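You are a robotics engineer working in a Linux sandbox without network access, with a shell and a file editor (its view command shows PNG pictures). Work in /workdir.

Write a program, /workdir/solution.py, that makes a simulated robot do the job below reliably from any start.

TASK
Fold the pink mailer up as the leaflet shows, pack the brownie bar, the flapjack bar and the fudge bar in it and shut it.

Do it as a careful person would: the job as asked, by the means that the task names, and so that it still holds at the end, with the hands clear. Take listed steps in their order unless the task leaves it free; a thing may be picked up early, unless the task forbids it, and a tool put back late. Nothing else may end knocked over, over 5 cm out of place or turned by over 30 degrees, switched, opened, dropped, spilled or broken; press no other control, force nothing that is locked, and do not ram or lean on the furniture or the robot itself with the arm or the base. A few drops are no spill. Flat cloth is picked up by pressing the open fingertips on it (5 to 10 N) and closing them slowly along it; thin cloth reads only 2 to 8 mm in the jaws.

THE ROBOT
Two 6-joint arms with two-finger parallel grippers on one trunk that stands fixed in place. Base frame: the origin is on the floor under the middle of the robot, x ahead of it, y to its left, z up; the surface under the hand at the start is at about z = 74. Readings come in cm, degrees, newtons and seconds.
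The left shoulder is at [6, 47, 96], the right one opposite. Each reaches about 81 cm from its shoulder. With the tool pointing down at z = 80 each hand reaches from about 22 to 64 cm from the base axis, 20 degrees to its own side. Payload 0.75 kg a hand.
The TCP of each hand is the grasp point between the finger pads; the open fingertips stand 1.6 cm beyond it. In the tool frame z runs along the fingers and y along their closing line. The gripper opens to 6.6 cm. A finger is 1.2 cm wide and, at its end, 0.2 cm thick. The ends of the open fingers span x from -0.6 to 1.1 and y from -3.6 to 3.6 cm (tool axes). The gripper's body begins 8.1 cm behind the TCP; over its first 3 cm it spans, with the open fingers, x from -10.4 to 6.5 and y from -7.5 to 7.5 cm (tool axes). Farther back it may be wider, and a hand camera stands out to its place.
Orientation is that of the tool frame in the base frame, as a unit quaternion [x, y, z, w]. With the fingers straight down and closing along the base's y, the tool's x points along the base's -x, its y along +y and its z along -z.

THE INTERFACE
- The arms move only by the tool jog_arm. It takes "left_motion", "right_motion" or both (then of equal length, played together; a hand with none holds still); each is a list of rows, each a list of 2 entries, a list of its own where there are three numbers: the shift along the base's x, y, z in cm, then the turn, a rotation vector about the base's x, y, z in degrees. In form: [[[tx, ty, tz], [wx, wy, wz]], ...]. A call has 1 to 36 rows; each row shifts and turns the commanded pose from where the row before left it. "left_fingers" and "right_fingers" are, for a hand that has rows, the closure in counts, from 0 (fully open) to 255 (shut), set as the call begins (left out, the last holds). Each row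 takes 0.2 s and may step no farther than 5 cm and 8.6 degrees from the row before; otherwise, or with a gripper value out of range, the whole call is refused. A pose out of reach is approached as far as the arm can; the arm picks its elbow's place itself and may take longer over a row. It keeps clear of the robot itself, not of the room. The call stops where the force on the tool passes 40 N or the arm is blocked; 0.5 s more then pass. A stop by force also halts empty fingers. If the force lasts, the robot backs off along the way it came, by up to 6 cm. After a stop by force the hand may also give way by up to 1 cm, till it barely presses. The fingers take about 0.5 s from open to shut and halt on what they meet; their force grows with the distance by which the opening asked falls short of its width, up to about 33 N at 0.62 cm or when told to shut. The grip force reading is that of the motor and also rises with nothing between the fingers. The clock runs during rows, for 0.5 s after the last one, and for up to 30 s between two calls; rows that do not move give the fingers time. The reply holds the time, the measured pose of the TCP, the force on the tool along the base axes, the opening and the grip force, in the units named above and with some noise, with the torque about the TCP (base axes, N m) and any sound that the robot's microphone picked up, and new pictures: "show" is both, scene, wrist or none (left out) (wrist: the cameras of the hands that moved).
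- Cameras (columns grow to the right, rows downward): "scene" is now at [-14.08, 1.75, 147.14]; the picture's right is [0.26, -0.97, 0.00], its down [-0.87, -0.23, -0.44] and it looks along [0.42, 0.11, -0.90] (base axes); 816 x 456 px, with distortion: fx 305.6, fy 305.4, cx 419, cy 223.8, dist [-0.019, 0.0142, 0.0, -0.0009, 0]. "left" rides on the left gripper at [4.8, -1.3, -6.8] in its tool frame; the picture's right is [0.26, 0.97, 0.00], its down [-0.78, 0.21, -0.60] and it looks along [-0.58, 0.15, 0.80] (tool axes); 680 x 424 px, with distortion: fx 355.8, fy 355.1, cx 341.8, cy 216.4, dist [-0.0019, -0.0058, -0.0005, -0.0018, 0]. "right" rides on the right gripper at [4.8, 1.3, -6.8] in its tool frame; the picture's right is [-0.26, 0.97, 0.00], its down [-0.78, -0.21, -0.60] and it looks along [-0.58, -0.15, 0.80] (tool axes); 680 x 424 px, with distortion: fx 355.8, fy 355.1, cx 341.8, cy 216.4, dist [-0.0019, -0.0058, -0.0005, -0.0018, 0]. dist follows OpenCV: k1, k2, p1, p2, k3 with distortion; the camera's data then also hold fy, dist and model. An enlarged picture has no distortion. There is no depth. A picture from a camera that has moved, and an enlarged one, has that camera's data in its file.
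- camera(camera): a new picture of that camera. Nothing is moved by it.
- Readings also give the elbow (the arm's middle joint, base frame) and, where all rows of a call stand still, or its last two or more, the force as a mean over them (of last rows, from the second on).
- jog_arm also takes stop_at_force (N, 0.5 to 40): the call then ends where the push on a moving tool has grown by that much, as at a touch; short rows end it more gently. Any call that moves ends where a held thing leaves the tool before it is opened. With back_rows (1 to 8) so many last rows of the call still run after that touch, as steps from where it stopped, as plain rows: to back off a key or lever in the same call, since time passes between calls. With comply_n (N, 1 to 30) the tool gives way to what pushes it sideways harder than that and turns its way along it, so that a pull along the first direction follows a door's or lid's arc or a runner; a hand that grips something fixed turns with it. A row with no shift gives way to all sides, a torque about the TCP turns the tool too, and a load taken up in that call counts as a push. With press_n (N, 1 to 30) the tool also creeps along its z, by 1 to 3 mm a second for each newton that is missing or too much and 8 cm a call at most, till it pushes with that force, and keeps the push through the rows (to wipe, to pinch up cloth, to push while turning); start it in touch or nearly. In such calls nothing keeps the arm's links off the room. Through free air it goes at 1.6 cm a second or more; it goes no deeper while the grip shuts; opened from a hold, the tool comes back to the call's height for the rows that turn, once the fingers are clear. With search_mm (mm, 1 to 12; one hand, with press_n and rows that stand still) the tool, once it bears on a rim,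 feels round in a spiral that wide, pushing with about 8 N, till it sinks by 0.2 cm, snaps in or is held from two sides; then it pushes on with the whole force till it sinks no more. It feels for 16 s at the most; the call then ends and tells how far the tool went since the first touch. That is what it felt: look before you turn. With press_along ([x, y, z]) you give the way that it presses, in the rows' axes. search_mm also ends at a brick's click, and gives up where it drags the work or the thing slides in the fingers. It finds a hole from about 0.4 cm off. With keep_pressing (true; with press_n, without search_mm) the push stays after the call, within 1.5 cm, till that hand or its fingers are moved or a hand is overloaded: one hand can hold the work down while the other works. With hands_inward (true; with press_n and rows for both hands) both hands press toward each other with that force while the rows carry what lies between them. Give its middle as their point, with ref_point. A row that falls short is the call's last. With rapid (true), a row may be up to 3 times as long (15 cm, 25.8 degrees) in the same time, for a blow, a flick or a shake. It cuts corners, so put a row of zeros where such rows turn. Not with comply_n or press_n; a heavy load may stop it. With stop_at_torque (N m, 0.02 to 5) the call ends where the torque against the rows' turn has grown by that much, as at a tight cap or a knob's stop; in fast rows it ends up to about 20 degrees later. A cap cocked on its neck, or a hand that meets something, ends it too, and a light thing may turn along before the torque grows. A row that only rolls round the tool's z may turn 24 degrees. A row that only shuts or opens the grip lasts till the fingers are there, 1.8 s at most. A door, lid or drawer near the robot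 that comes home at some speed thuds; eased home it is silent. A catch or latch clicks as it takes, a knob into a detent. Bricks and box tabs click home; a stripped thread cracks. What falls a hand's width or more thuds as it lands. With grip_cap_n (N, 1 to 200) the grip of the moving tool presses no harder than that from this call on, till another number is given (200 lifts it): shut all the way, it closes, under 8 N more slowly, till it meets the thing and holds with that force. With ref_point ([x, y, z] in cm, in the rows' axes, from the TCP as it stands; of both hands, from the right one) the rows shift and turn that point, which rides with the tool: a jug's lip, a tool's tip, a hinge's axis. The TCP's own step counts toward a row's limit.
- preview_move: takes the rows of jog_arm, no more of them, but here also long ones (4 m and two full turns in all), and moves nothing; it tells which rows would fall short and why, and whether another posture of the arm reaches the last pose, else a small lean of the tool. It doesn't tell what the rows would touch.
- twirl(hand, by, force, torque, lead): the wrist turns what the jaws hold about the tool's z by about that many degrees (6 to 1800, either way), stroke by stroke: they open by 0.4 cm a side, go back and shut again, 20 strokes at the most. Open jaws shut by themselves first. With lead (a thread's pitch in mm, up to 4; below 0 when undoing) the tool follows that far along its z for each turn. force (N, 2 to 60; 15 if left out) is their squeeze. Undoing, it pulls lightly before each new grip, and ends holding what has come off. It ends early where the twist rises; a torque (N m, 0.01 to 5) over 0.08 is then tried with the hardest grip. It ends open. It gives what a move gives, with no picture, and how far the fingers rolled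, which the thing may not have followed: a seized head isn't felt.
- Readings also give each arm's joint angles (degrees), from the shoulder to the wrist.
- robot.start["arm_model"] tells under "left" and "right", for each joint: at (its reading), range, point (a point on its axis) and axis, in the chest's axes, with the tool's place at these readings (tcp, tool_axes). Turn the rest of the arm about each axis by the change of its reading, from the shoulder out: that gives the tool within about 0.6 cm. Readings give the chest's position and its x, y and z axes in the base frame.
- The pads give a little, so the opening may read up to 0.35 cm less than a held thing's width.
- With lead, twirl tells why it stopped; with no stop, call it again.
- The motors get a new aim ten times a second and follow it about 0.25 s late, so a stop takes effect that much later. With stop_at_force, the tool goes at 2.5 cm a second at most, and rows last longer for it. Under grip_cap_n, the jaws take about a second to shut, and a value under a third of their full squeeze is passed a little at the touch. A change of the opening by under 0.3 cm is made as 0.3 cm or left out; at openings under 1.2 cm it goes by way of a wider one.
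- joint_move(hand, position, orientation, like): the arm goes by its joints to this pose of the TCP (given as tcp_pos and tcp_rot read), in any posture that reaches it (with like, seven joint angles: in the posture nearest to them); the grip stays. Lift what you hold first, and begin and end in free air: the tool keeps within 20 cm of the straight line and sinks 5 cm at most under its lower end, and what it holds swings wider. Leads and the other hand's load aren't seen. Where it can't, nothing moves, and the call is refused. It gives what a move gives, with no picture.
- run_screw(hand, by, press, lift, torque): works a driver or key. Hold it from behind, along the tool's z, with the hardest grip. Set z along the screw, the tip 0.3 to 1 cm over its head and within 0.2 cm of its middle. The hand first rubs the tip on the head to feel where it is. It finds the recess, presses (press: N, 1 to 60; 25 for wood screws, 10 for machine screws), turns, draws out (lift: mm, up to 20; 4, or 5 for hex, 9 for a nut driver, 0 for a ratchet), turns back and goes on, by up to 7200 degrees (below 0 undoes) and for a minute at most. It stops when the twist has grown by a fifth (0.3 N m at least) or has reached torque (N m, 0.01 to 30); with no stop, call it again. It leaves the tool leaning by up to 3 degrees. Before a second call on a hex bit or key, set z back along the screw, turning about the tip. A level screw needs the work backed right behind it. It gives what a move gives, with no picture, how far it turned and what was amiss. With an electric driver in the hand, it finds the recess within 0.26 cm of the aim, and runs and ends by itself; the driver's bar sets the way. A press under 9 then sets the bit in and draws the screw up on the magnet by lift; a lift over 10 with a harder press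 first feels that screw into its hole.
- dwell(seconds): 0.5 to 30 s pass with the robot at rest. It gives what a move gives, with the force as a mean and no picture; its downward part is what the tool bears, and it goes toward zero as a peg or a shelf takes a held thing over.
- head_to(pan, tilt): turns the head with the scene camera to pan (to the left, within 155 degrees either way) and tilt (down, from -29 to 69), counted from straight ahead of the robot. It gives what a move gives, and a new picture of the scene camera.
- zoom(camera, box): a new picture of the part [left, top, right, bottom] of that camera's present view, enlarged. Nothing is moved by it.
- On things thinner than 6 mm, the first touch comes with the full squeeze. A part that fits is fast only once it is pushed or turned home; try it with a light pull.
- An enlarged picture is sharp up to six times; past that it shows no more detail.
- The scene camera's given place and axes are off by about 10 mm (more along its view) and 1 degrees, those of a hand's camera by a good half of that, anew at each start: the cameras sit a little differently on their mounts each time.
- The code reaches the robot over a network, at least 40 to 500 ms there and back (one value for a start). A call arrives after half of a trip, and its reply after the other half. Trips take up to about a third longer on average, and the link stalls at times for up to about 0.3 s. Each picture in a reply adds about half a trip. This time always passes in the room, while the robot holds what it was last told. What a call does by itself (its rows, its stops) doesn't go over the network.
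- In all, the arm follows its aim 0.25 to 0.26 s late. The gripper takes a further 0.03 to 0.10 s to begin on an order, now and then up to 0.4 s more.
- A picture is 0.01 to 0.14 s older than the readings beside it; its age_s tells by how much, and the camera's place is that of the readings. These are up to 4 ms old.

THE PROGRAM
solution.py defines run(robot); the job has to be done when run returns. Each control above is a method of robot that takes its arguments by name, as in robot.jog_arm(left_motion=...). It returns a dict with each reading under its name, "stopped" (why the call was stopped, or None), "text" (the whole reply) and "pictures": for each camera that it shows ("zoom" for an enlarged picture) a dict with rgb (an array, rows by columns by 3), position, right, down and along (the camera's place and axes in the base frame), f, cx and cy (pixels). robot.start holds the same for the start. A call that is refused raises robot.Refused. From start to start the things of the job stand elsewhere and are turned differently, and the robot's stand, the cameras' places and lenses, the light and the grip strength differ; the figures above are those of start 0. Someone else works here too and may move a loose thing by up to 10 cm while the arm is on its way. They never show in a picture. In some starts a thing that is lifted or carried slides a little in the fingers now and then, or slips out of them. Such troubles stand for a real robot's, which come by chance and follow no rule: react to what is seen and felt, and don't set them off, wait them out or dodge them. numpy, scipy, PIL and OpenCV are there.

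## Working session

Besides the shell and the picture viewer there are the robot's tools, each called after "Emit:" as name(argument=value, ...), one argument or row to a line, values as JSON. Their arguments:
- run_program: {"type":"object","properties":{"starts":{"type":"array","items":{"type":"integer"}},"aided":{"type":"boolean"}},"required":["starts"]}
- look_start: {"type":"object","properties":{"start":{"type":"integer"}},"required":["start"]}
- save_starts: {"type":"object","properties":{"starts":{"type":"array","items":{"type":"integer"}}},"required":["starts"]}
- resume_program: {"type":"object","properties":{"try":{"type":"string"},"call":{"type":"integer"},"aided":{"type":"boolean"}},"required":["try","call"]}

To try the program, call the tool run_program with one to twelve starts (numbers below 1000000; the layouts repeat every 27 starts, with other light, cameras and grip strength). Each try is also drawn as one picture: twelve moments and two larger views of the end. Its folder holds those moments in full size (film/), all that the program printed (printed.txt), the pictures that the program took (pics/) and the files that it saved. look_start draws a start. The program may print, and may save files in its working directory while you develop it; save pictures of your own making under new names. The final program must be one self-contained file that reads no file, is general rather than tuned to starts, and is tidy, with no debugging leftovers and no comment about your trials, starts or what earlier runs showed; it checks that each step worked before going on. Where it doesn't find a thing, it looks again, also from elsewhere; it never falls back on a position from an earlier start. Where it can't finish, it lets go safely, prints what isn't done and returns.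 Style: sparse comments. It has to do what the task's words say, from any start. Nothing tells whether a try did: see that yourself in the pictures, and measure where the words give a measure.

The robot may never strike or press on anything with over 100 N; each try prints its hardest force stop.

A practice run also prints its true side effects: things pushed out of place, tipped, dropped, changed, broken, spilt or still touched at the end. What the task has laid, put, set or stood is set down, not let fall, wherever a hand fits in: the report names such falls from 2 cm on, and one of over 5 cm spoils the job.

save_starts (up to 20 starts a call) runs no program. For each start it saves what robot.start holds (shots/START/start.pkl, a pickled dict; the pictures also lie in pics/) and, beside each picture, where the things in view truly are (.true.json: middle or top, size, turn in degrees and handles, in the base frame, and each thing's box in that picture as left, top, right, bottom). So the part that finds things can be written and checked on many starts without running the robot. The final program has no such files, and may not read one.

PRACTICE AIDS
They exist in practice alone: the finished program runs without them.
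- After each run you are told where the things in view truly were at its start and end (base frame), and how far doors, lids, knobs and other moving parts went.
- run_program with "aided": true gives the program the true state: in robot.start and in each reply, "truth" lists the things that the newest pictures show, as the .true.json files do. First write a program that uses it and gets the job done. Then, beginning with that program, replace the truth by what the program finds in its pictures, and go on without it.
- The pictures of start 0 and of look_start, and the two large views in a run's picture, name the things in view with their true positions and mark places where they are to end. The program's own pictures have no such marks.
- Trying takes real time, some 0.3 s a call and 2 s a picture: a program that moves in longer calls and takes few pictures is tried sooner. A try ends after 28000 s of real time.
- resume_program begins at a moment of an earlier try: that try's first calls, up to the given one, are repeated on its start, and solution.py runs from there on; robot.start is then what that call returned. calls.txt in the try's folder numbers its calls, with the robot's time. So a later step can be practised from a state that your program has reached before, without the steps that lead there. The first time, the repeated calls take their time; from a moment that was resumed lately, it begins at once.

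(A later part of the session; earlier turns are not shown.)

```bash
cd /workdir/dev; cat p1_geom.py p3_motion.py
```

```text
"""Folds the pink mailer as its leaflet shows, packs the three bars and shuts it.

Lengths are in cm and angles in degrees. The mailer's own frame has its origin under the middle
of its floor, X toward the lid, Y to the left and Z up.
"""
import itertools

import cv2
import numpy as np
from scipy.ndimage import map_coordinates, uniform_filter1d
from scipy.optimize import least_squares
from scipy.spatial.transform import Rotation

SIDE = {'left': 1, 'right': -1}
TABLE = 74.0
CARD = 0.15
OPEN = 6.6
TIP = np.array([0.25, 0.0, 1.6])
DOWN = np.diag([-1.0, 1.0, -1.0])


class Trouble(Exception):
    """A step that could not be brought to its end."""


# ---------------------------------------------------------------- geometry

def vec(*v):
    return np.array(v, float)


def unit(v):
    return np.asarray(v, float) / np.linalg.norm(v)


def sind(a):
    return np.sin(np.radians(a))


def cosd(a):
    return np.cos(np.radians(a))


def rx(a):
    c, s = cosd(a), sind(a)
    return np.array([[1, 0, 0], [0, c, -s], [0, s, c]])


def ry(a):
    c, s = cosd(a), sind(a)
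    return np.array([[c, 0, s], [0, 1, 0], [-s, 0, c]])


def rz(a):
    c, s = cosd(a), sind(a)
    return np.array([[c, -s, 0], [s, c, 0], [0, 0, 1]])


def turn(w):
    return cv2.Rodrigues(np.radians(np.asarray(w, float)))[0]


def turn_of(R):
    return Rotation.from_matrix(R).as_rotvec(degrees=True)


def wrap(a, period=360):
    return (a + period / 2) % period - period / 2


def tool_axes(z, y):
    """The tool's axes with the fingers along z and closing as nearly as may be along y."""
    z = unit(z)
    y = unit(np.asarray(y, float) - z * np.dot(y, z))
    return np.c_[np.cross(y, z), y, z]


# ---------------------------------------------------------------- the arms' kinematics

UPPER, UPPER_BEND, FORE, HAND = 30.585, 11.23, 30.0, 19.97
FLANGE = ry(-90) @ DOWN
JOINT_RANGE = np.array([[-175, 175], [-104, 70], [2, 178], [-175, 175], [-105, 126], [-175, 175]], float)


def forward(hand, q):
    """TCP position and axes, and a point on each joint's axis with that axis."""
    s = SIDE[hand]
    shoulder = vec(6, 47 * s, 96)
    R = rz(-s * q[0])
    axes = [vec(0, 0, -s), R[:, 1], R[:, 1]]
    elbow = shoulder + UPPER * (R @ ry(q[1] + UPPER_BEND))[:, 2]
    R = R @ ry(q[1] + q[2] - 90)
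    wrist = elbow + FORE * R[:, 0]
    axes.append(-s * R[:, 0])
    R = R @ rx(-s * q[3]) @ ry(q[4])
    axes += [R[:, 1], -s * R[:, 0]]
    points = np.array([shoulder, shoulder, elbow, elbow, wrist, wrist])
    return wrist + HAND * R[:, 0], R @ rx(-s * q[5]) @ FLANGE, points, np.array(axes)


def inverse(hand, p, R, near):
    """Joint angles for a TCP pose, in the posture nearest to the angles given."""
    s = SIDE[hand]
    w = p - HAND * R[:, 2] - vec(6, 47 * s, 96)
    d = np.linalg.norm(w)
    rise = np.degrees(np.arcsin(w[2] / d))
    a = np.degrees(np.arccos(np.clip((UPPER ** 2 + d * d - FORE ** 2) / (2 * UPPER * d), -1, 1)))
    b = np.degrees(np.arccos(np.clip((FORE ** 2 + d * d - UPPER ** 2) / (2 * FORE * d), -1, 1)))
    q0, q1 = -s * np.degrees(np.arctan2(w[1], w[0])), 90 - rise - a - UPPER_BEND
    q2 = b - rise + 90 - q1
    M = (rz(-s * q0) @ ry(q1 + q2 - 90)).T @ R @ FLANGE.T
    pitch = np.degrees(np.arccos(np.clip(M[0, 0], -1, 1)))
    roll1 = -s * np.degrees(np.arctan2(M[1, 0], -M[2, 0]))
    roll2 = -s * np.degrees(np.arctan2(M[0, 1], M[0, 2]))
    wrists = [vec(near[3] + wrap(roll1 + k - near[3]), p, near[5] + wrap(roll2 + k - near[5]))
              for k, p in ((0, pitch), (180, -pitch))]
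    return np.r_[q0, q1, q2, min(wrists, key=lambda c: np.abs(c - near[3:]).sum())]


def weight_torque(hand, q):
    """Roughly what the arm's own weight puts on each joint, in N m."""
    p, R, points, axes = forward(hand, q)
    parts = ((1, 0.8, (points[0] + points[2]) / 2), (2, 0.85, 0.35 * points[2] + 0.65 * points[4]), (5, 0.6, p - 10 * R[:, 2]))
    return sum((np.arange(6) <= last) * (np.cross(at - points, vec(0, 0, -0.0981 * mass)) * axes).sum(1)
               for last, mass, at in parts)


# ---------------------------------------------------------------- the mailer

def mirrored(half):
    return half + [(x, -y) for x, y in reversed(half)]


def make_panels():
    """name: (parent, a point on the crease, the crease's axis, outline in the flat blank)."""
    panels = {
        'floor': (None, None, None, mirrored([(-6.1, 9.58), (6.1, 9.58)])),
        'front': ('floor', (-6.1, 0), (0, 1), mirrored([(-11.4, 0.3), (-12.4, 1.1), (-12.4, 9.35), (-6.1, 9.35)])),
        'back': ('floor', (6.1, 0), (0, -1), mirrored([(6.1, 9.35), (12.49, 9.35)])),
        'lid': ('back', (12.49, 0), (0, -1), mirrored([(12.49, 8.75), (24.42, 8.75)])),
        'tuck': ('lid', (24.42, 0), (0, -1),
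                 mirrored([(24.42, 8.36), (28.2, 8.36), (29.1, 8.17), (29.75, 7.7), (30.2, 7.0), (30.37, 6.1)])),
    }
    ear = [(6.25, 9.35), (6.25, 14.6), (6.6, 14.95), (10.65, 14.95), (12.0, 12.45), (12.27, 9.35)]
    for hand, s in SIDE.items():
        for name, parent, y, outline in (
                ('outer', 'floor', 9.58, [(-6.12, 9.58), (-6.12, 15.97), (6.12, 15.97), (6.12, 9.58)]),
                ('top', hand + ' outer', 15.97, [(-5.82, 15.97), (-5.8, 16.47), (5.8, 16.47), (5.82, 15.97)]),
                ('inner', hand + ' top', 16.47, [(-5.8, 16.47), (-5.52, 22.6), (5.52, 22.6), (5.8, 16.47)]),
                ('back ear', 'back', 9.35, ear),
                ('front ear', 'front', 9.35, [(-x, y) for x, y in reversed(ear)]),
                ('wing', 'lid', 8.75, [(12.56, 8.75), (12.96, 10.18), (13.84, 11.43), (14.85, 12.46),
                                       (17.72, 14.35), (22.0, 14.35), (23.87, 8.75)])):
            panels[f'{hand} {name}'] = (parent, (0, s * y), (s, 0), [(x, s * y) for x, y in outline[::s]])
    return panels


PANELS = make_panels()


def rim_samples(outline, spacing=0.7):
    """Points along a panel's outline and the outward direction at each."""
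    corners = np.c_[outline, np.zeros(len(outline))]
    points, outward = [], []
    for a, b in zip(corners, np.roll(corners, -1, 0)):
        n = int(np.linalg.norm(b - a) / spacing)
        points += [a + (b - a) * (k + 0.5) / n for k in range(n)]
        outward += [np.cross(vec(0, 0, 1), unit(b - a))] * n
    return np.array(points), np.array(outward)


def bounds(outline):
    """The lines that bound a panel, as rows of an outward normal and a distance."""
    corners = cv2.convexHull(np.float32(outline))[:, 0].astype(float)
    sides = np.roll(corners, -1, 0) - corners
    normals = sides[:, ::-1] * vec(1, -1) / np.linalg.norm(sides, axis=1, keepdims=True)
    return np.c_[normals, (normals * corners).sum(1)]


def within(name, points):
    return (points[:, :2] @ BOUNDS[name][:, :2].T < BOUNDS[name][:, 2]).all(1)


def cut_rim(name):
    """The part of a panel's rim that is no crease."""
    points, outward = RIMS[name]
    cut = ~np.any([within(other, points + 0.05 * outward) for other in PANELS if other != name], axis=0)
    return points[cut], np.cross(outward[cut], vec(0, 0, 1))


RIMS = {name: rim_samples(panel[3]) for name, panel in PANELS.items()}
BOUNDS = {name: bounds(panel[3]) for name, panel in PANELS.items()}
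CUTS = {name: cut_rim(name) for name in PANELS}


class Mailer:
    """Where the mailer lies and how far each crease is folded."""

    def __init__(self, x, y, yaw, folds=None):
        self.x, self.y, self.yaw = x, y, yaw
        self.folds = dict.fromkeys(list(PANELS)[1:], 0.0) | (folds or {})

    def changed(self, shift=(0, 0, 0), folds=None):
        return Mailer(self.x + shift[0], self.y + shift[1], self.yaw + shift[2], self.folds | (folds or {}))

    def way_to(self, other):
        return vec(other.x - self.x, other.y - self.y, wrap(other.yaw - self.yaw))

    @property
    def axes(self):
        return rz(self.yaw)

    def to_base(self, p):
        return vec(self.x, self.y, TABLE) + np.asarray(p, float) @ self.axes.T

    def from_base(self, p):
        return (np.asarray(p, float) - vec(self.x, self.y, TABLE)) @ self.axes

    def frames(self):
        """For each panel the turn and shift that take it from the flat blank to the base frame."""
        frames = {'floor': (self.axes, vec(self.x, self.y, TABLE + CARD / 2))}
        for name, (parent, pivot, axis, _) in PANELS.items():
            if parent:
                R, t = frames[parent]
                fold, pivot = turn(vec(*axis, 0) * self.folds[name]), vec(*pivot, 0)
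                frames[name] = (R @ fold, t + R @ (pivot - fold @ pivot))
        return frames

    def outlines(self):
        return {name: np.array(PANELS[name][3]) @ R[:, :2].T + t for name, (R, t) in self.frames().items()}

    def rim(self, eye):
        """The rims of the faces that are turned toward the eye, with their outward directions."""
        points, outward = [], []
        for name, (R, t) in self.frames().items():
            p = RIMS[name][0] @ R.T + t
            points.append(p + R[:, 2] * CARD / 2 * np.sign(R[:, 2] @ (eye - p[0])))
            outward.append(RIMS[name][1] @ R.T)
        return np.concatenate(points), np.concatenate(outward)

    def cuts(self, eye):
        """Points on the cut edges that the eye can see, and the edges' directions."""
        frames = self.frames()
        points = np.concatenate([CUTS[name][0] @ R.T + t for name, (R, t) in frames.items()])
        along = np.concatenate([CUTS[name][1] @ R.T for name, (R, t) in frames.items()])
        seen = np.ones(len(points), bool)
        for name, (R, t) in frames.items():
            e, p = (eye - t) @ R, (points - t) @ R
            behind = np.flatnonzero(p[:, 2] * np.sign(e[2]) < -0.1)
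            seen[behind] &= ~within(name, e + (p[behind] - e) * e[2] / (e[2] - p[behind, 2:]))
        return points[seen], along[seen]


# ---------------------------------------------------------------- moving

ARM_SPREAD = vec(1.5, 1.5, 2.0, 4.0, 3.0, 4.0, 0.3, 0.3, 0.3, 0.4, 0.4, 0.4)
GIVE = vec(0.7, 0.2, 0.19, 0.7, 0.38, 2.0)
REACH = 59.8
PARK = vec(16, -28, 120)


class Pose:
    """A place and axes for the fingertips, and the force with which they are to push there."""

    def __init__(self, at, axes, push=(0, 0, 0)):
        self.at, self.axes, self.push = np.asarray(at, float), axes, np.asarray(push, float)

    def toward(self, other, share):
        return Pose(self.at + share * (other.at - self.at), turn(share * turn_of(other.axes @ self.axes.T)) @ self.axes,
                    self.push + share * (other.push - self.push))

    def shifted(self, by, push=(0, 0, 0)):
        return Pose(self.at + by, self.axes, push)

    def distance(self, other):
        return np.linalg.norm(other.at - self.at) + np.linalg.norm(turn_of(other.axes @ self.axes.T)) / 10

    def rows_to(self, other, step):
        return int(np.ceil(max(np.linalg.norm(other.at - self.at) / step, np.linalg.norm(other.push - self.push) / 4,
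                               np.linalg.norm(turn_of(other.axes @ self.axes.T)) / min(3 * step + 1, 6.5), 0.1)))


class Arm:
    """One arm. Its poses are those of the point between the ends of the fingers, as they truly lie.

    errors holds the joints' offsets, a shift of the shoulder and a turn of the camera on its mount.
    """

    def __init__(self, hand, start):
        self.hand, self.side = hand, SIDE[hand]
        self.errors = self.calibrated = np.zeros(12)
        self.lag = np.c_[np.zeros(6), vec(0, 0.15, 0.15, 0, 0, 0), vec(0.35, 0.55, 0.35, 0.15, 0.15, 0.2)]
        self.lag_spread = np.array([np.diag([0.2, 0.04, 0.15]) ** 2] * 6)
        self.travel = 0.0
        self.mount = None
        self.read(start)
        self.settle()

    def read(self, reply):
        if self.hand + '_tcp_pos' in reply:
            self.tcp = vec(*reply[self.hand + '_tcp_pos']), Rotation.from_quat(reply[self.hand + '_tcp_rot']).as_matrix()
            self.joints = inverse(self.hand, *self.tcp, np.delete(reply[self.hand + '_joint angles'], 2))
            self.width = reply[self.hand + '_grip_width']
            self.squeeze = reply[self.hand + '_grip_force']
            self.force = vec(*reply[self.hand + '_contact_force'])

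    def settle(self):
        """Takes the measured pose as the commanded one."""
        self.aim, self.wanted, self.drag, self.push = self.tcp, self.joints, np.zeros(6), np.zeros(3)

    def pose_at(self, joints, errors=None):
        errors = self.errors if errors is None else errors
        p, R = forward(self.hand, joints + errors[:6])[:2]
        return p + R @ TIP + errors[6:9], R

    def stretch(self, pose):
        """How far from the shoulder the wrist has to be."""
        return np.linalg.norm(pose.at - self.errors[6:9] - pose.axes @ (TIP + vec(0, 0, HAND)) - vec(6, 47 * self.side, 96))

    def joints_for(self, pose, near):
        if self.stretch(pose) > REACH:
            raise Trouble(f'the {self.hand} hand does not reach {pose.at.round(1)}')
        p = pose.at - self.errors[6:9] - pose.axes @ TIP
        return inverse(self.hand, p, pose.axes, near + self.errors[:6]) - self.errors[:6]

    def posture_for(self, path):
        """Joint angles for a path's first pose, with the wrist turned the way that leaves it room all along the path."""
        def room(joints):
            least = 12
            for a, b in zip(path, path[1:] + path[-1:]):
                for share in np.linspace(0, 1, a.rows_to(b, 3) + 1):
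                    q = joints = self.joints_for(a.toward(b, share), joints)
                    least = min(least, 172 - abs(q[3]), 172 - abs(q[5]), 2 * abs(q[4] + self.errors[4]) - 20, 122 - q[4], 101 + q[4])
            return least + 2 * (joints[4] * self.wanted[4] > 0)

        true = self.joints_for(path[0], self.wanted) + self.errors[:6]
        flipped = true * vec(1, 1, 1, 1, -1, 1) + vec(0, 0, 0, 180, 0, 180)
        return max((wrap(q - self.errors[:6]) for q in (true, flipped)), key=room)

    def lens_at(self, joints, errors=None):
        errors = self.errors if errors is None else errors
        p, R = self.pose_at(joints, errors)
        R = R @ turn(errors[9:])
        return self.mount.placed(p + R @ (self.mount.position - TIP), R @ self.mount.axes)

    @property
    def pose(self):
        return Pose(*self.pose_at(self.joints))

    @property
    def goal(self):
        return Pose(*self.pose_at(self.wanted), self.push)

    def lag_causes(self, joints):
        """What a joint trails its command by: something of its own, the weight on it and friction."""
        return np.c_[np.ones(6), weight_torque(self.hand, joints), -self.drag]

    def learn_lag(self):
        """Improves the estimate of the lag from where a move through free air has ended."""
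        causes = self.lag_causes(self.wanted)
        miss = self.joints - inverse(self.hand, *self.aim, self.wanted) - (causes * self.lag).sum(1)
        self.lag_spread[:, 0, 0] += min(0.0006 * self.travel, 0.02)
        self.travel = 0.0
        for j, cause in enumerate(causes):
            noise = (0.08 if j < 3 else 0.15) + 0.5 * (abs(self.drag[j]) < 1)
            gain = self.lag_spread[j] @ cause / (cause @ self.lag_spread[j] @ cause + noise ** 2)
            self.lag[j] += gain * np.clip(miss[j], -1, 1)
            self.lag_spread[j] -= np.outer(gain, cause @ self.lag_spread[j])

    def row(self, pose):
        """The row that leads on to this pose, with a lead in each joint that makes up for its lag."""
        joints = self.joints_for(pose, self.wanted)
        self.drag = np.clip(self.drag + (joints - self.wanted) / 0.12, -1, 1)
        self.travel += np.abs(joints - self.wanted).max()
        points, axes = forward(self.hand, joints)[2:]
        torque = (np.cross(pose.at - points, pose.push / 100) * axes).sum(1)
        aim = forward(self.hand, joints - (self.lag_causes(joints) * self.lag).sum(1) + GIVE * torque)[:2]
        row = [(aim[0] - self.aim[0]).tolist(), turn_of(aim[1] @ self.aim[1].T).tolist()]
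        self.aim, self.wanted, self.push = aim, joints, pose.push
        return row


def closure(width):
    return int(round(np.clip(255 * (1 - width / OPEN), 0, 255)))


class Rig:
    """The robot with both arms."""

    def __init__(self, robot):
        self.robot = robot
        self.arms = {hand: Arm(hand, robot.start) for hand in SIDE}

    def call(self, name, **arguments):
        reply = getattr(self.robot, name)(**arguments)
        for arm in self.arms.values():
            arm.read(reply)
        return reply

    def jump(self, arm, joints):
        """Goes by the joints, after which the commanded pose is known exactly. A refused way is tried in two parts."""
        p, R = forward(arm.hand, joints)[:2]
        try:
            self.call('joint_move', hand=arm.hand, position=p.tolist(), orientation=Rotation.from_matrix(R).as_quat().tolist(),
                      like=np.insert(joints, 2, 0).tolist())
        except self.robot.Refused as refusal:
            print('   !! refused', arm.hand, arm.wanted.round(), joints.round())
            if np.abs(joints - arm.wanted).max() < 25:
                raise Trouble(str(refusal))
            self.jump(arm, 0.45 * arm.wanted + 0.55 * joints)
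            self.jump(arm, joints)
        arm.aim, arm.wanted, arm.drag, arm.push = (p, R), joints, np.zeros(6), np.zeros(3)

    def park(self, arm):
        if np.abs(arm.wanted[:3] - PARK).max() > 3:
            self.jump(arm, np.r_[PARK, arm.wanted[3:]])

    def go(self, arm, path):
        """Goes to where a path begins. Where the wrist has to turn far, it does so out at the side."""
        joints = arm.posture_for(path)
        if np.abs(joints - arm.wanted)[3:].max() > 60:
            self.park(arm)
            self.jump(arm, np.r_[PARK, joints[3:]])
        self.jump(arm, joints)

    def move(self, paths, step=3.0, widths=None, rest=0, free=False, show=None, holding=False, **options):
        """Leads each arm through its list of poses; the lists are of one length and played together."""
        poses = {arm: [] for arm in paths}
        last = {arm: arm.goal for arm in paths}
        for leg in zip(*paths.values()):
            leg = dict(zip(paths, leg))
            n = max(last[arm].rows_to(leg[arm], step) for arm in paths)
            for arm in paths:
                poses[arm] += [last[arm].toward(leg[arm], (k + 1) / n) for k in range(n)]
            last = leg
        for arm in paths:
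            poses[arm] += [last[arm]] * rest
        fingers = {arm.hand + '_fingers': closure(width) for arm, width in (widths or {}).items()}
        first, count = 0, len(next(iter(poses.values())))
        while first < count:
            rows = {arm.hand + '_motion': [arm.row(pose) for pose in poses[arm][first:first + 36]] for arm in paths}
            pictures = {'show': show} if show and first + 36 >= count else {}
            reply = self.call('jog_arm', **rows, **fingers, **pictures, **options)
            if reply['stopped'] or any('out of reach' in key for key in reply):
                for arm in paths:
                    arm.settle()
                if holding or 'left the tool' not in (reply['stopped'] or ''):
                    raise Trouble(reply['stopped'] or 'a hand fell short of its goal')
                first += min(range(min(36, count - first)), key=lambda k: sum(arm.pose.distance(poses[arm][first + k]) for arm in paths))
                for arm in paths:
                    arm.row(poses[arm][first])
                    self.jump(arm, inverse(arm.hand, *arm.aim, arm.wanted))
            else:
                first += 36
        for arm in paths if free else ():
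            arm.learn_lag()
        return reply
```

```bash
cd /workdir/dev; cat p4_survey.py p5_fold.py
```

```text
# ---------------------------------------------------------------- finding things

FIRST_VIEWS = ((3, 14, 18, 0, 10, -25), (4, 14, 11, 8, 20, 10), (8, 16, 9, 0, 5, 60))
CLOSE_VIEWS = ((6, 12, 8, -15, 0, -60), (8, 26, 8, 20, 50, -110), (16, 13, 8, 15, 0, -90), (7, 22, 8, -10, 55, 30),
               (14, 12, 8, 10, 0, 75), (23, 18, 8, -25, 55, 135))
SCENE_SPREAD = vec(1, 1, 1.5, 1, 1, 1)
DRIFT_SPREAD = vec(0.06, 0.06, 0.06, 0.15, 0.15, 0.15)


def leaning(x, y, roll=0):
    """Tool axes with the wrist leaning by x away from the robot and by y to the left."""
    return rx(-y) @ ry(x) @ rz(roll) @ DOWN


class Bench(Rig):
    """The robot and what it knows of the table."""

    def __init__(self, robot):
        super().__init__(robot)
        self.mailer = Mailer(32, 0, 0)
        self.scene, self.scene_error = None, np.zeros(6)
        self.views, self.lays = [], []

    def find_mounts(self, pictures):
        for arm in self.arms.values():
            picture, (p, R) = Picture(pictures[arm.hand]), arm.tcp
            arm.mount = fit_mount(picture, picture.lens.placed((picture.lens.position - p) @ R, R.T @ picture.lens.axes))[0]

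    def overview(self):
        """A picture of the whole table with the arms out of the way."""
        for arm in self.arms.values():
            self.park(arm)
        picture = Picture(self.call('head_to', pan=0, tilt=48)['pictures']['scene'])
        self.scene = picture.lens
        picture.lens = picture.lens.nudged(self.scene_error)
        return picture

    def close_view(self, points, margin=14):
        """An enlarged picture of these points, with the arms out of the way."""
        for arm in self.arms.values():
            self.park(arm)
        pixels, size = self.scene.nudged(self.scene_error).project(points), vec(816, 456)
        half = size * np.clip(((np.ptp(pixels, axis=0) / 2 + margin) / size).max(), 0.1, 0.5)
        middle = np.clip((pixels.min(0) + pixels.max(0)) / 2, half, size - half)
        picture = Picture(self.call('zoom', camera='scene', box=np.r_[middle - half, middle + half].round().tolist())['pictures']['zoom'])
        picture.lens = picture.lens.nudged(self.scene_error)
        return picture

    def mailer_view(self):
        return self.close_view(np.concatenate(list(self.mailer.outlines().values())))

    def find_mailer(self):
        picture = self.overview()
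        score, found = search_mailer(picture, picture.lens, self.mailer, range(-180, 180, 5))
        if score < 0.4:
            raise Trouble('the mailer is not to be seen')
        self.mailer = place_mailer(picture, found, (3, 1.8, 0.8))[0]

    def align_scene(self):
        """Brings the scene camera into line with the hands, by the flat blank that both have seen."""
        self.scene_error = np.zeros(6)
        picture = self.mailer_view()
        self.scene_error, counts = fit_rims([picture], lambda x: [(picture.lens.nudged(x), self.mailer)], self.scene_error,
                                            lambda x: x / SCENE_SPREAD, (4, 2.5, 1.4, 0.7, 0.35, 0.2))
        print('   scene', self.scene_error, counts)

    def survey(self, spans=(), guesses=()):
        """Finds the mailer's place, and its folds within the spans given, from the head's camera."""
        for attempt in range(3):
            if attempt == 2:
                self.find_mailer()
            picture = self.mailer_view()
            mailer = place_mailer(picture, self.mailer, (3, 1.5, 0.7))[0]
            likeness = Likeness(picture, 4)
            mailer = max([mailer] + [mailer.changed(folds=guess) for guess in guesses], key=likeness)
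            self.mailer, (good, bad) = place_mailer(picture, match_folds(picture, mailer, dict(spans)), (0.5, 0.25))
            report(self, picture, spans, good, bad)
            if good > 50 and bad < 0.25 * good:
                return picture
        raise Trouble('the mailer does not look as it should')

    def calibrate(self, views, reaches):
        """Finds the arms' errors and the flat blank's exact place from all the hands' pictures of it."""
        arms = list(self.arms.values())
        self.lays.append(self.mailer)
        for n in range(len(views)):
            paths = {}
            for k, arm in enumerate(arms):
                x, y, z, pitch, lean, roll = views[n - k]
                at = vec(max(self.mailer.x + x, 33), np.clip(self.mailer.y, -5, 5) + arm.side * y, TABLE + z)
                paths[arm] = [Pose(at + vec(0, arm.side * k, 2 * k), leaning(pitch, arm.side * lean, arm.side * roll)) for k in (1.5, 0)]
                self.go(arm, paths[arm])
            reply = self.move(paths, rest=1, free=True, show='wrist')
            self.views += [(k, len(self.lays) - 1, arm.joints, Picture(reply['pictures'][arm.hand])) for k, arm in enumerate(arms)]

        def model(x):
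            lays = [lay.changed(x[24 + 3 * n:]) for n, lay in enumerate(self.lays)]
            return [(arms[k].lens_at(joints, x[12 * k:12 * k + 12]), lays[n]) for k, n, joints, _ in self.views]

        spread = np.r_[ARM_SPREAD, ARM_SPREAD, [2.5, 2.5, 3] * len(self.lays)]
        x = np.r_[arms[0].calibrated, arms[1].calibrated, [0, 0, 0] * len(self.lays)]
        x, counts = fit_rims([view[3] for view in self.views], model, x, lambda x: x / spread, reaches)
        self.lays = [lay.changed(x[24 + 3 * n:]) for n, lay in enumerate(self.lays)]
        self.mailer = self.lays[-1]
        for k, arm in enumerate(arms):
            arm.errors = arm.calibrated = x[12 * k:12 * k + 12]
        print(x, counts, vec(self.mailer.x, self.mailer.y, self.mailer.yaw))

    def look(self, reply, moved=0.3, folds=()):
        """Corrects the mailer's place and the folds named by the hands' pictures."""
        arms = [arm for arm in self.arms.values() if arm.hand in reply['pictures'] and arm.width > 5]
        pictures = [Picture(reply['pictures'][arm.hand]) for arm in arms]
        n = 6 * len(arms)

        def mailer(x):
            return self.mailer.changed(x[n:n + 3], {name: self.mailer.folds[name] + a for name, a in zip(folds, x[n + 3:])})

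        def errors(x, k):
            return arms[k].calibrated + np.r_[np.zeros(6), x[6 * k:6 * k + 6]]

        def model(x):
            folded = mailer(x)
            return [(arm.lens_at(arm.joints, errors(x, k)), folded) for k, arm in enumerate(arms)]

        spread = np.r_[np.tile(DRIFT_SPREAD, len(arms)), moved, moved, 3 * moved, [15] * len(folds)]
        x, counts = fit_rims(pictures, model, np.zeros(len(spread)), lambda x: x / spread, (2.5, 1.4, 0.7, 0.35, 0.15))
        for arm, picture, (lens, m) in zip(arms, pictures, model(x)):
            draw(picture, lens, m, 'fit_' + arm.hand)
        for k, arm in enumerate(arms):
            arm.errors = errors(x, k)
        self.mailer = mailer(x)
        print('   look', x[n:n + 3], 'arm', x[:3], counts, {k: round(self.mailer.folds[k], 1) for k in folds}, vec(self.mailer.x, self.mailer.y, self.mailer.yaw))
        return counts


# ---------------------------------------------------------------- handling card

EX, EY, UP = np.eye(3)
FINGER = 0.16
PRY_TRIES = ((-1.3, 0.3), (-1.6, 0.25), (-1.0, 0.35), (-2.0, 0.3), (-1.3, 0.15), (-0.6, 0.4), (-1.5, 0.5), (-2.4, 0.3))
DRAG_SPOTS = ((0, 20), (4, 20), (4, 13), (0, 13), (4, 7), (9, 13), (9, 7), (15, 7), (19, 12), (22, 7))


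def swung(start, toward, angle):
    """The direction start, turned by this angle toward a direction square to it."""
    return start * cosd(angle) + toward * sind(angle)


def rest_after(angle, seconds):
    """Where a crease comes to rest after it has been bent this far for this long."""
    return (0.55 + 0.08 * min(seconds / 20, 1)) * (angle - 8)


class Folder(Bench):

    def at(self, point, axes, push=(0, 0, 0), mailer=None):
        mailer = mailer or self.mailer
        return Pose(mailer.to_base(point), mailer.axes @ axes, mailer.axes @ vec(*push))

    def finger_at(self, point, axes, which, width=OPEN, push=(0, 0, 0)):
        """The pose that brings the end of the finger on the side which to this point."""
        return self.at(point - axes[:, 1] * np.sign(axes[:, 1] @ which) * (width + FINGER) / 2, axes, push)

    def on_panel(self, name, point, axes, folds=None):
        """A pose that is given in the flat blank, carried along with a panel."""
        R, t = self.mailer.changed(folds=folds).frames()[name]
        return Pose(t + R @ vec(*point), R @ axes)

    def fold(self, angles):
        self.mailer = self.mailer.changed(folds=angles)

    def where(self, arm):
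        return self.mailer.from_base(arm.pose.at)

    def backed_off(self, pose, by):
        """Poses that lead back along the fingers, and then away from the standing lid or the robot's plate."""
        back = pose.shifted(-by * pose.axes[:, 2])
        x, y, z = self.mailer.from_base(back.at)
        away = vec(-3, 0, 1) * (self.mailer.folds['back'] > 60 and x > -4 and z > 4) + vec(2, 0, 6) * (back.at[0] < 30 and z < 12)
        return [back, back.shifted(away)]

    def approach(self, paths, widths, off=5.0, show='wrist'):
        """Brings each hand along its fingers to where its path begins, and takes pictures there."""
        leads = {arm: self.backed_off(path[0], off)[::-1] + path[:1] for arm, path in paths.items()}
        for arm, path in paths.items():
            self.go(arm, leads[arm] + path[1:])
        return self.move({arm: lead[1:] for arm, lead in leads.items()}, widths=widths, rest=1, free=True, show=show, grip_cap_n=200)

    def withdraw(self, *arms, by=6.0, **options):
        return self.move({arm: [arm.goal.shifted(np.zeros(3)), *self.backed_off(arm.goal, by)] for arm in arms}, **options)

    def hovering(self, spots):
        return {arm: [self.at((*point, 2.5), axes)] for arm, (point, axes) in spots.items()}

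    def press(self, spots, force=12):
        """Presses each hand's shut fingers on its spot, given as a point and tool axes."""
        self.move({arm: [self.at((*point, 0.6), axes), self.at((*point, 0.1), axes), self.at((*point, 0.1), axes, -force * UP)]
                   for arm, (point, axes) in spots.items()}, step=0.5)

    def let_go(self, *arms, by=7.0):
        """Takes pressing fingers straight up off the card, then away."""
        lifted = {arm: arm.goal.shifted(1.5 * UP) for arm in arms}
        self.move({arm: [arm.goal.shifted(np.zeros(3)), pose, pose, *self.backed_off(pose, by)] for arm, pose in lifted.items()})

    def drag(self, target, spots):
        """Slides the mailer over the table under both hands' fingertips."""
        def poses(share, z, force=0):
            there = self.mailer.changed(share * self.mailer.way_to(target))
            return {arm: self.at((*point, z), axes, -force * UP, there) for arm, (point, axes) in spots.items()}

        def paths(*stages):
            return {arm: [stage[arm] for stage in stages] for arm in spots}

        self.approach(paths(poses(0, 2.5), poses(0, 0), poses(1, 0)), dict.fromkeys(spots, 0), show=None)
        self.press(spots, 10)
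        self.move(paths(*[poses(share, 0.1, 10) for share in np.linspace(0.2, 1, 5)]), step=1.2, rest=1)
        self.mailer = self.mailer.changed(self.mailer.way_to(target))
        self.let_go(*spots)

    def flat_spots(self, target):
        """The two spots on the flat blank that lie farthest apart and stay in reach while it is dragged."""
        left, right = self.arms.values()

        def fit(pair):
            poses = [[self.at((*point, 0), DOWN, mailer=mailer) for point in pair] for mailer in (self.mailer, target)]
            return min(min(a.at[0] - 26.5, b.at[0] - 26.5, a.at[1] - b.at[1] - 18, 57 - left.stretch(a), 57 - right.stretch(b), 0)
                       for a, b in poses) * 10 + np.linalg.norm(np.subtract(*pair))

        pair = max(itertools.product(DRAG_SPOTS, [(x, -y) for x, y in DRAG_SPOTS]), key=fit)
        return {left: (pair[0], DOWN), right: (pair[1], DOWN)}

    def pry(self, arm, name, edge, out, axes, angle, enough):
        """Raises a flat panel a little: the jaws span it, close on its edge and roll about the inner finger."""
        def pose(a, width=OPEN, z=0.0, force=0):
            roll = turn(np.cross(out, UP) * a)
            return self.at(vec(*edge, z) - (OPEN - gap) * out + roll @ out * width / 2, roll @ axes, -force * UP)

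        tilt, gap = PRY_TRIES[0]
        self.look(self.approach({arm: [pose(tilt, z=6), pose(angle)]}, {arm: OPEN}, 3), 1.0, [name])
        for tilt, gap in PRY_TRIES:
            if self.mailer.folds[name] >= enough:
                return
            self.look(self.move({arm: [pose(tilt, z=1.8)]}, step=1.5, rest=1, free=True, show='wrist'))
            self.move({arm: [pose(tilt, z=0.8)]}, step=0.5, rest=1, free=True)
            self.move({arm: [pose(tilt), pose(tilt, force=20)]}, step=0.4)
            self.move({arm: [pose(tilt, force=20)]}, widths={arm: OPEN - gap - 0.8}, grip_cap_n=8, rest=2)
            span = arm.width
            angles = np.r_[np.arange(tilt, 3, 0.7), 4, 6, np.linspace(10, angle, 4)]
            self.move({arm: [pose(a, span, force=np.interp(a, (8, 20), (20, 12))) for a in angles]}, step=2)
            reply = self.move({arm: [pose(angles[-1], span), pose(angles[-1], span, 1.5), pose(tilt, z=7), pose(tilt, z=6)]},
                              widths={arm: OPEN}, grip_cap_n=200, rest=1, show='wrist')
            self.look(reply, 1.0, [name])
        if self.mailer.folds[name] < enough:
            raise Trouble(f'the {name} would not come off the table')

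    def hem(self, arm, name, along, stages, holds):
        """Sweeps a flap round its crease with one finger and squeezes it flat, from where it springs back to square.

        A stage gives the finger's place beyond the crease, above it and along it, the hand's slant and its opening.
        """
        parent, pivot, axis, _ = PANELS[name]
        out = np.cross(UP, vec(*axis, 0))

        def pose(beyond, above, place, slant, width):
            axes = tool_axes(-swung(out, along, slant), UP)
            axes = axes @ rz(180 * (axes[:, 0] @ along > 0))
            lean = np.interp(above * (beyond > 0) + 4 * (beyond <= 0), (0, 4), (self.mailer.folds[parent], 88))
            finger = self.on_panel(parent, vec(*pivot, 0) + place * along + beyond * out + above * UP, axes, {parent: lean}).at
            square = self.mailer.changed(folds={parent: 88}).frames()[parent][0]
            return Pose(finger - square[:, 2] * (width + FINGER) / 2, square @ axes)

        def sweep():
            return [pose(*stage) for stage in stages]

        stages = [(stages[0][0], stages[0][1] + 4.6 * sind(min(self.mailer.folds[name], 0)), *stages[0][2:]), *stages[1:]]
        self.approach({arm: [sweep()[0].shifted(-4 * sweep()[0].axes[:, 2])] + sweep()} | self.hovering(holds),
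                      {arm: stages[0][-1]} | dict.fromkeys(holds, 0), 4, None)
        self.press(holds, 15)
        for width, group in itertools.groupby(stages, lambda stage: stage[-1]):
            self.move({arm: [pose(*stage) for stage in group]}, widths={arm: width}, step=1.0, rest=1, free=width == stages[0][-1])
        self.fold({name: 92})
        self.withdraw(arm, by=12, step=1.5)
        self.let_go(*holds)
```

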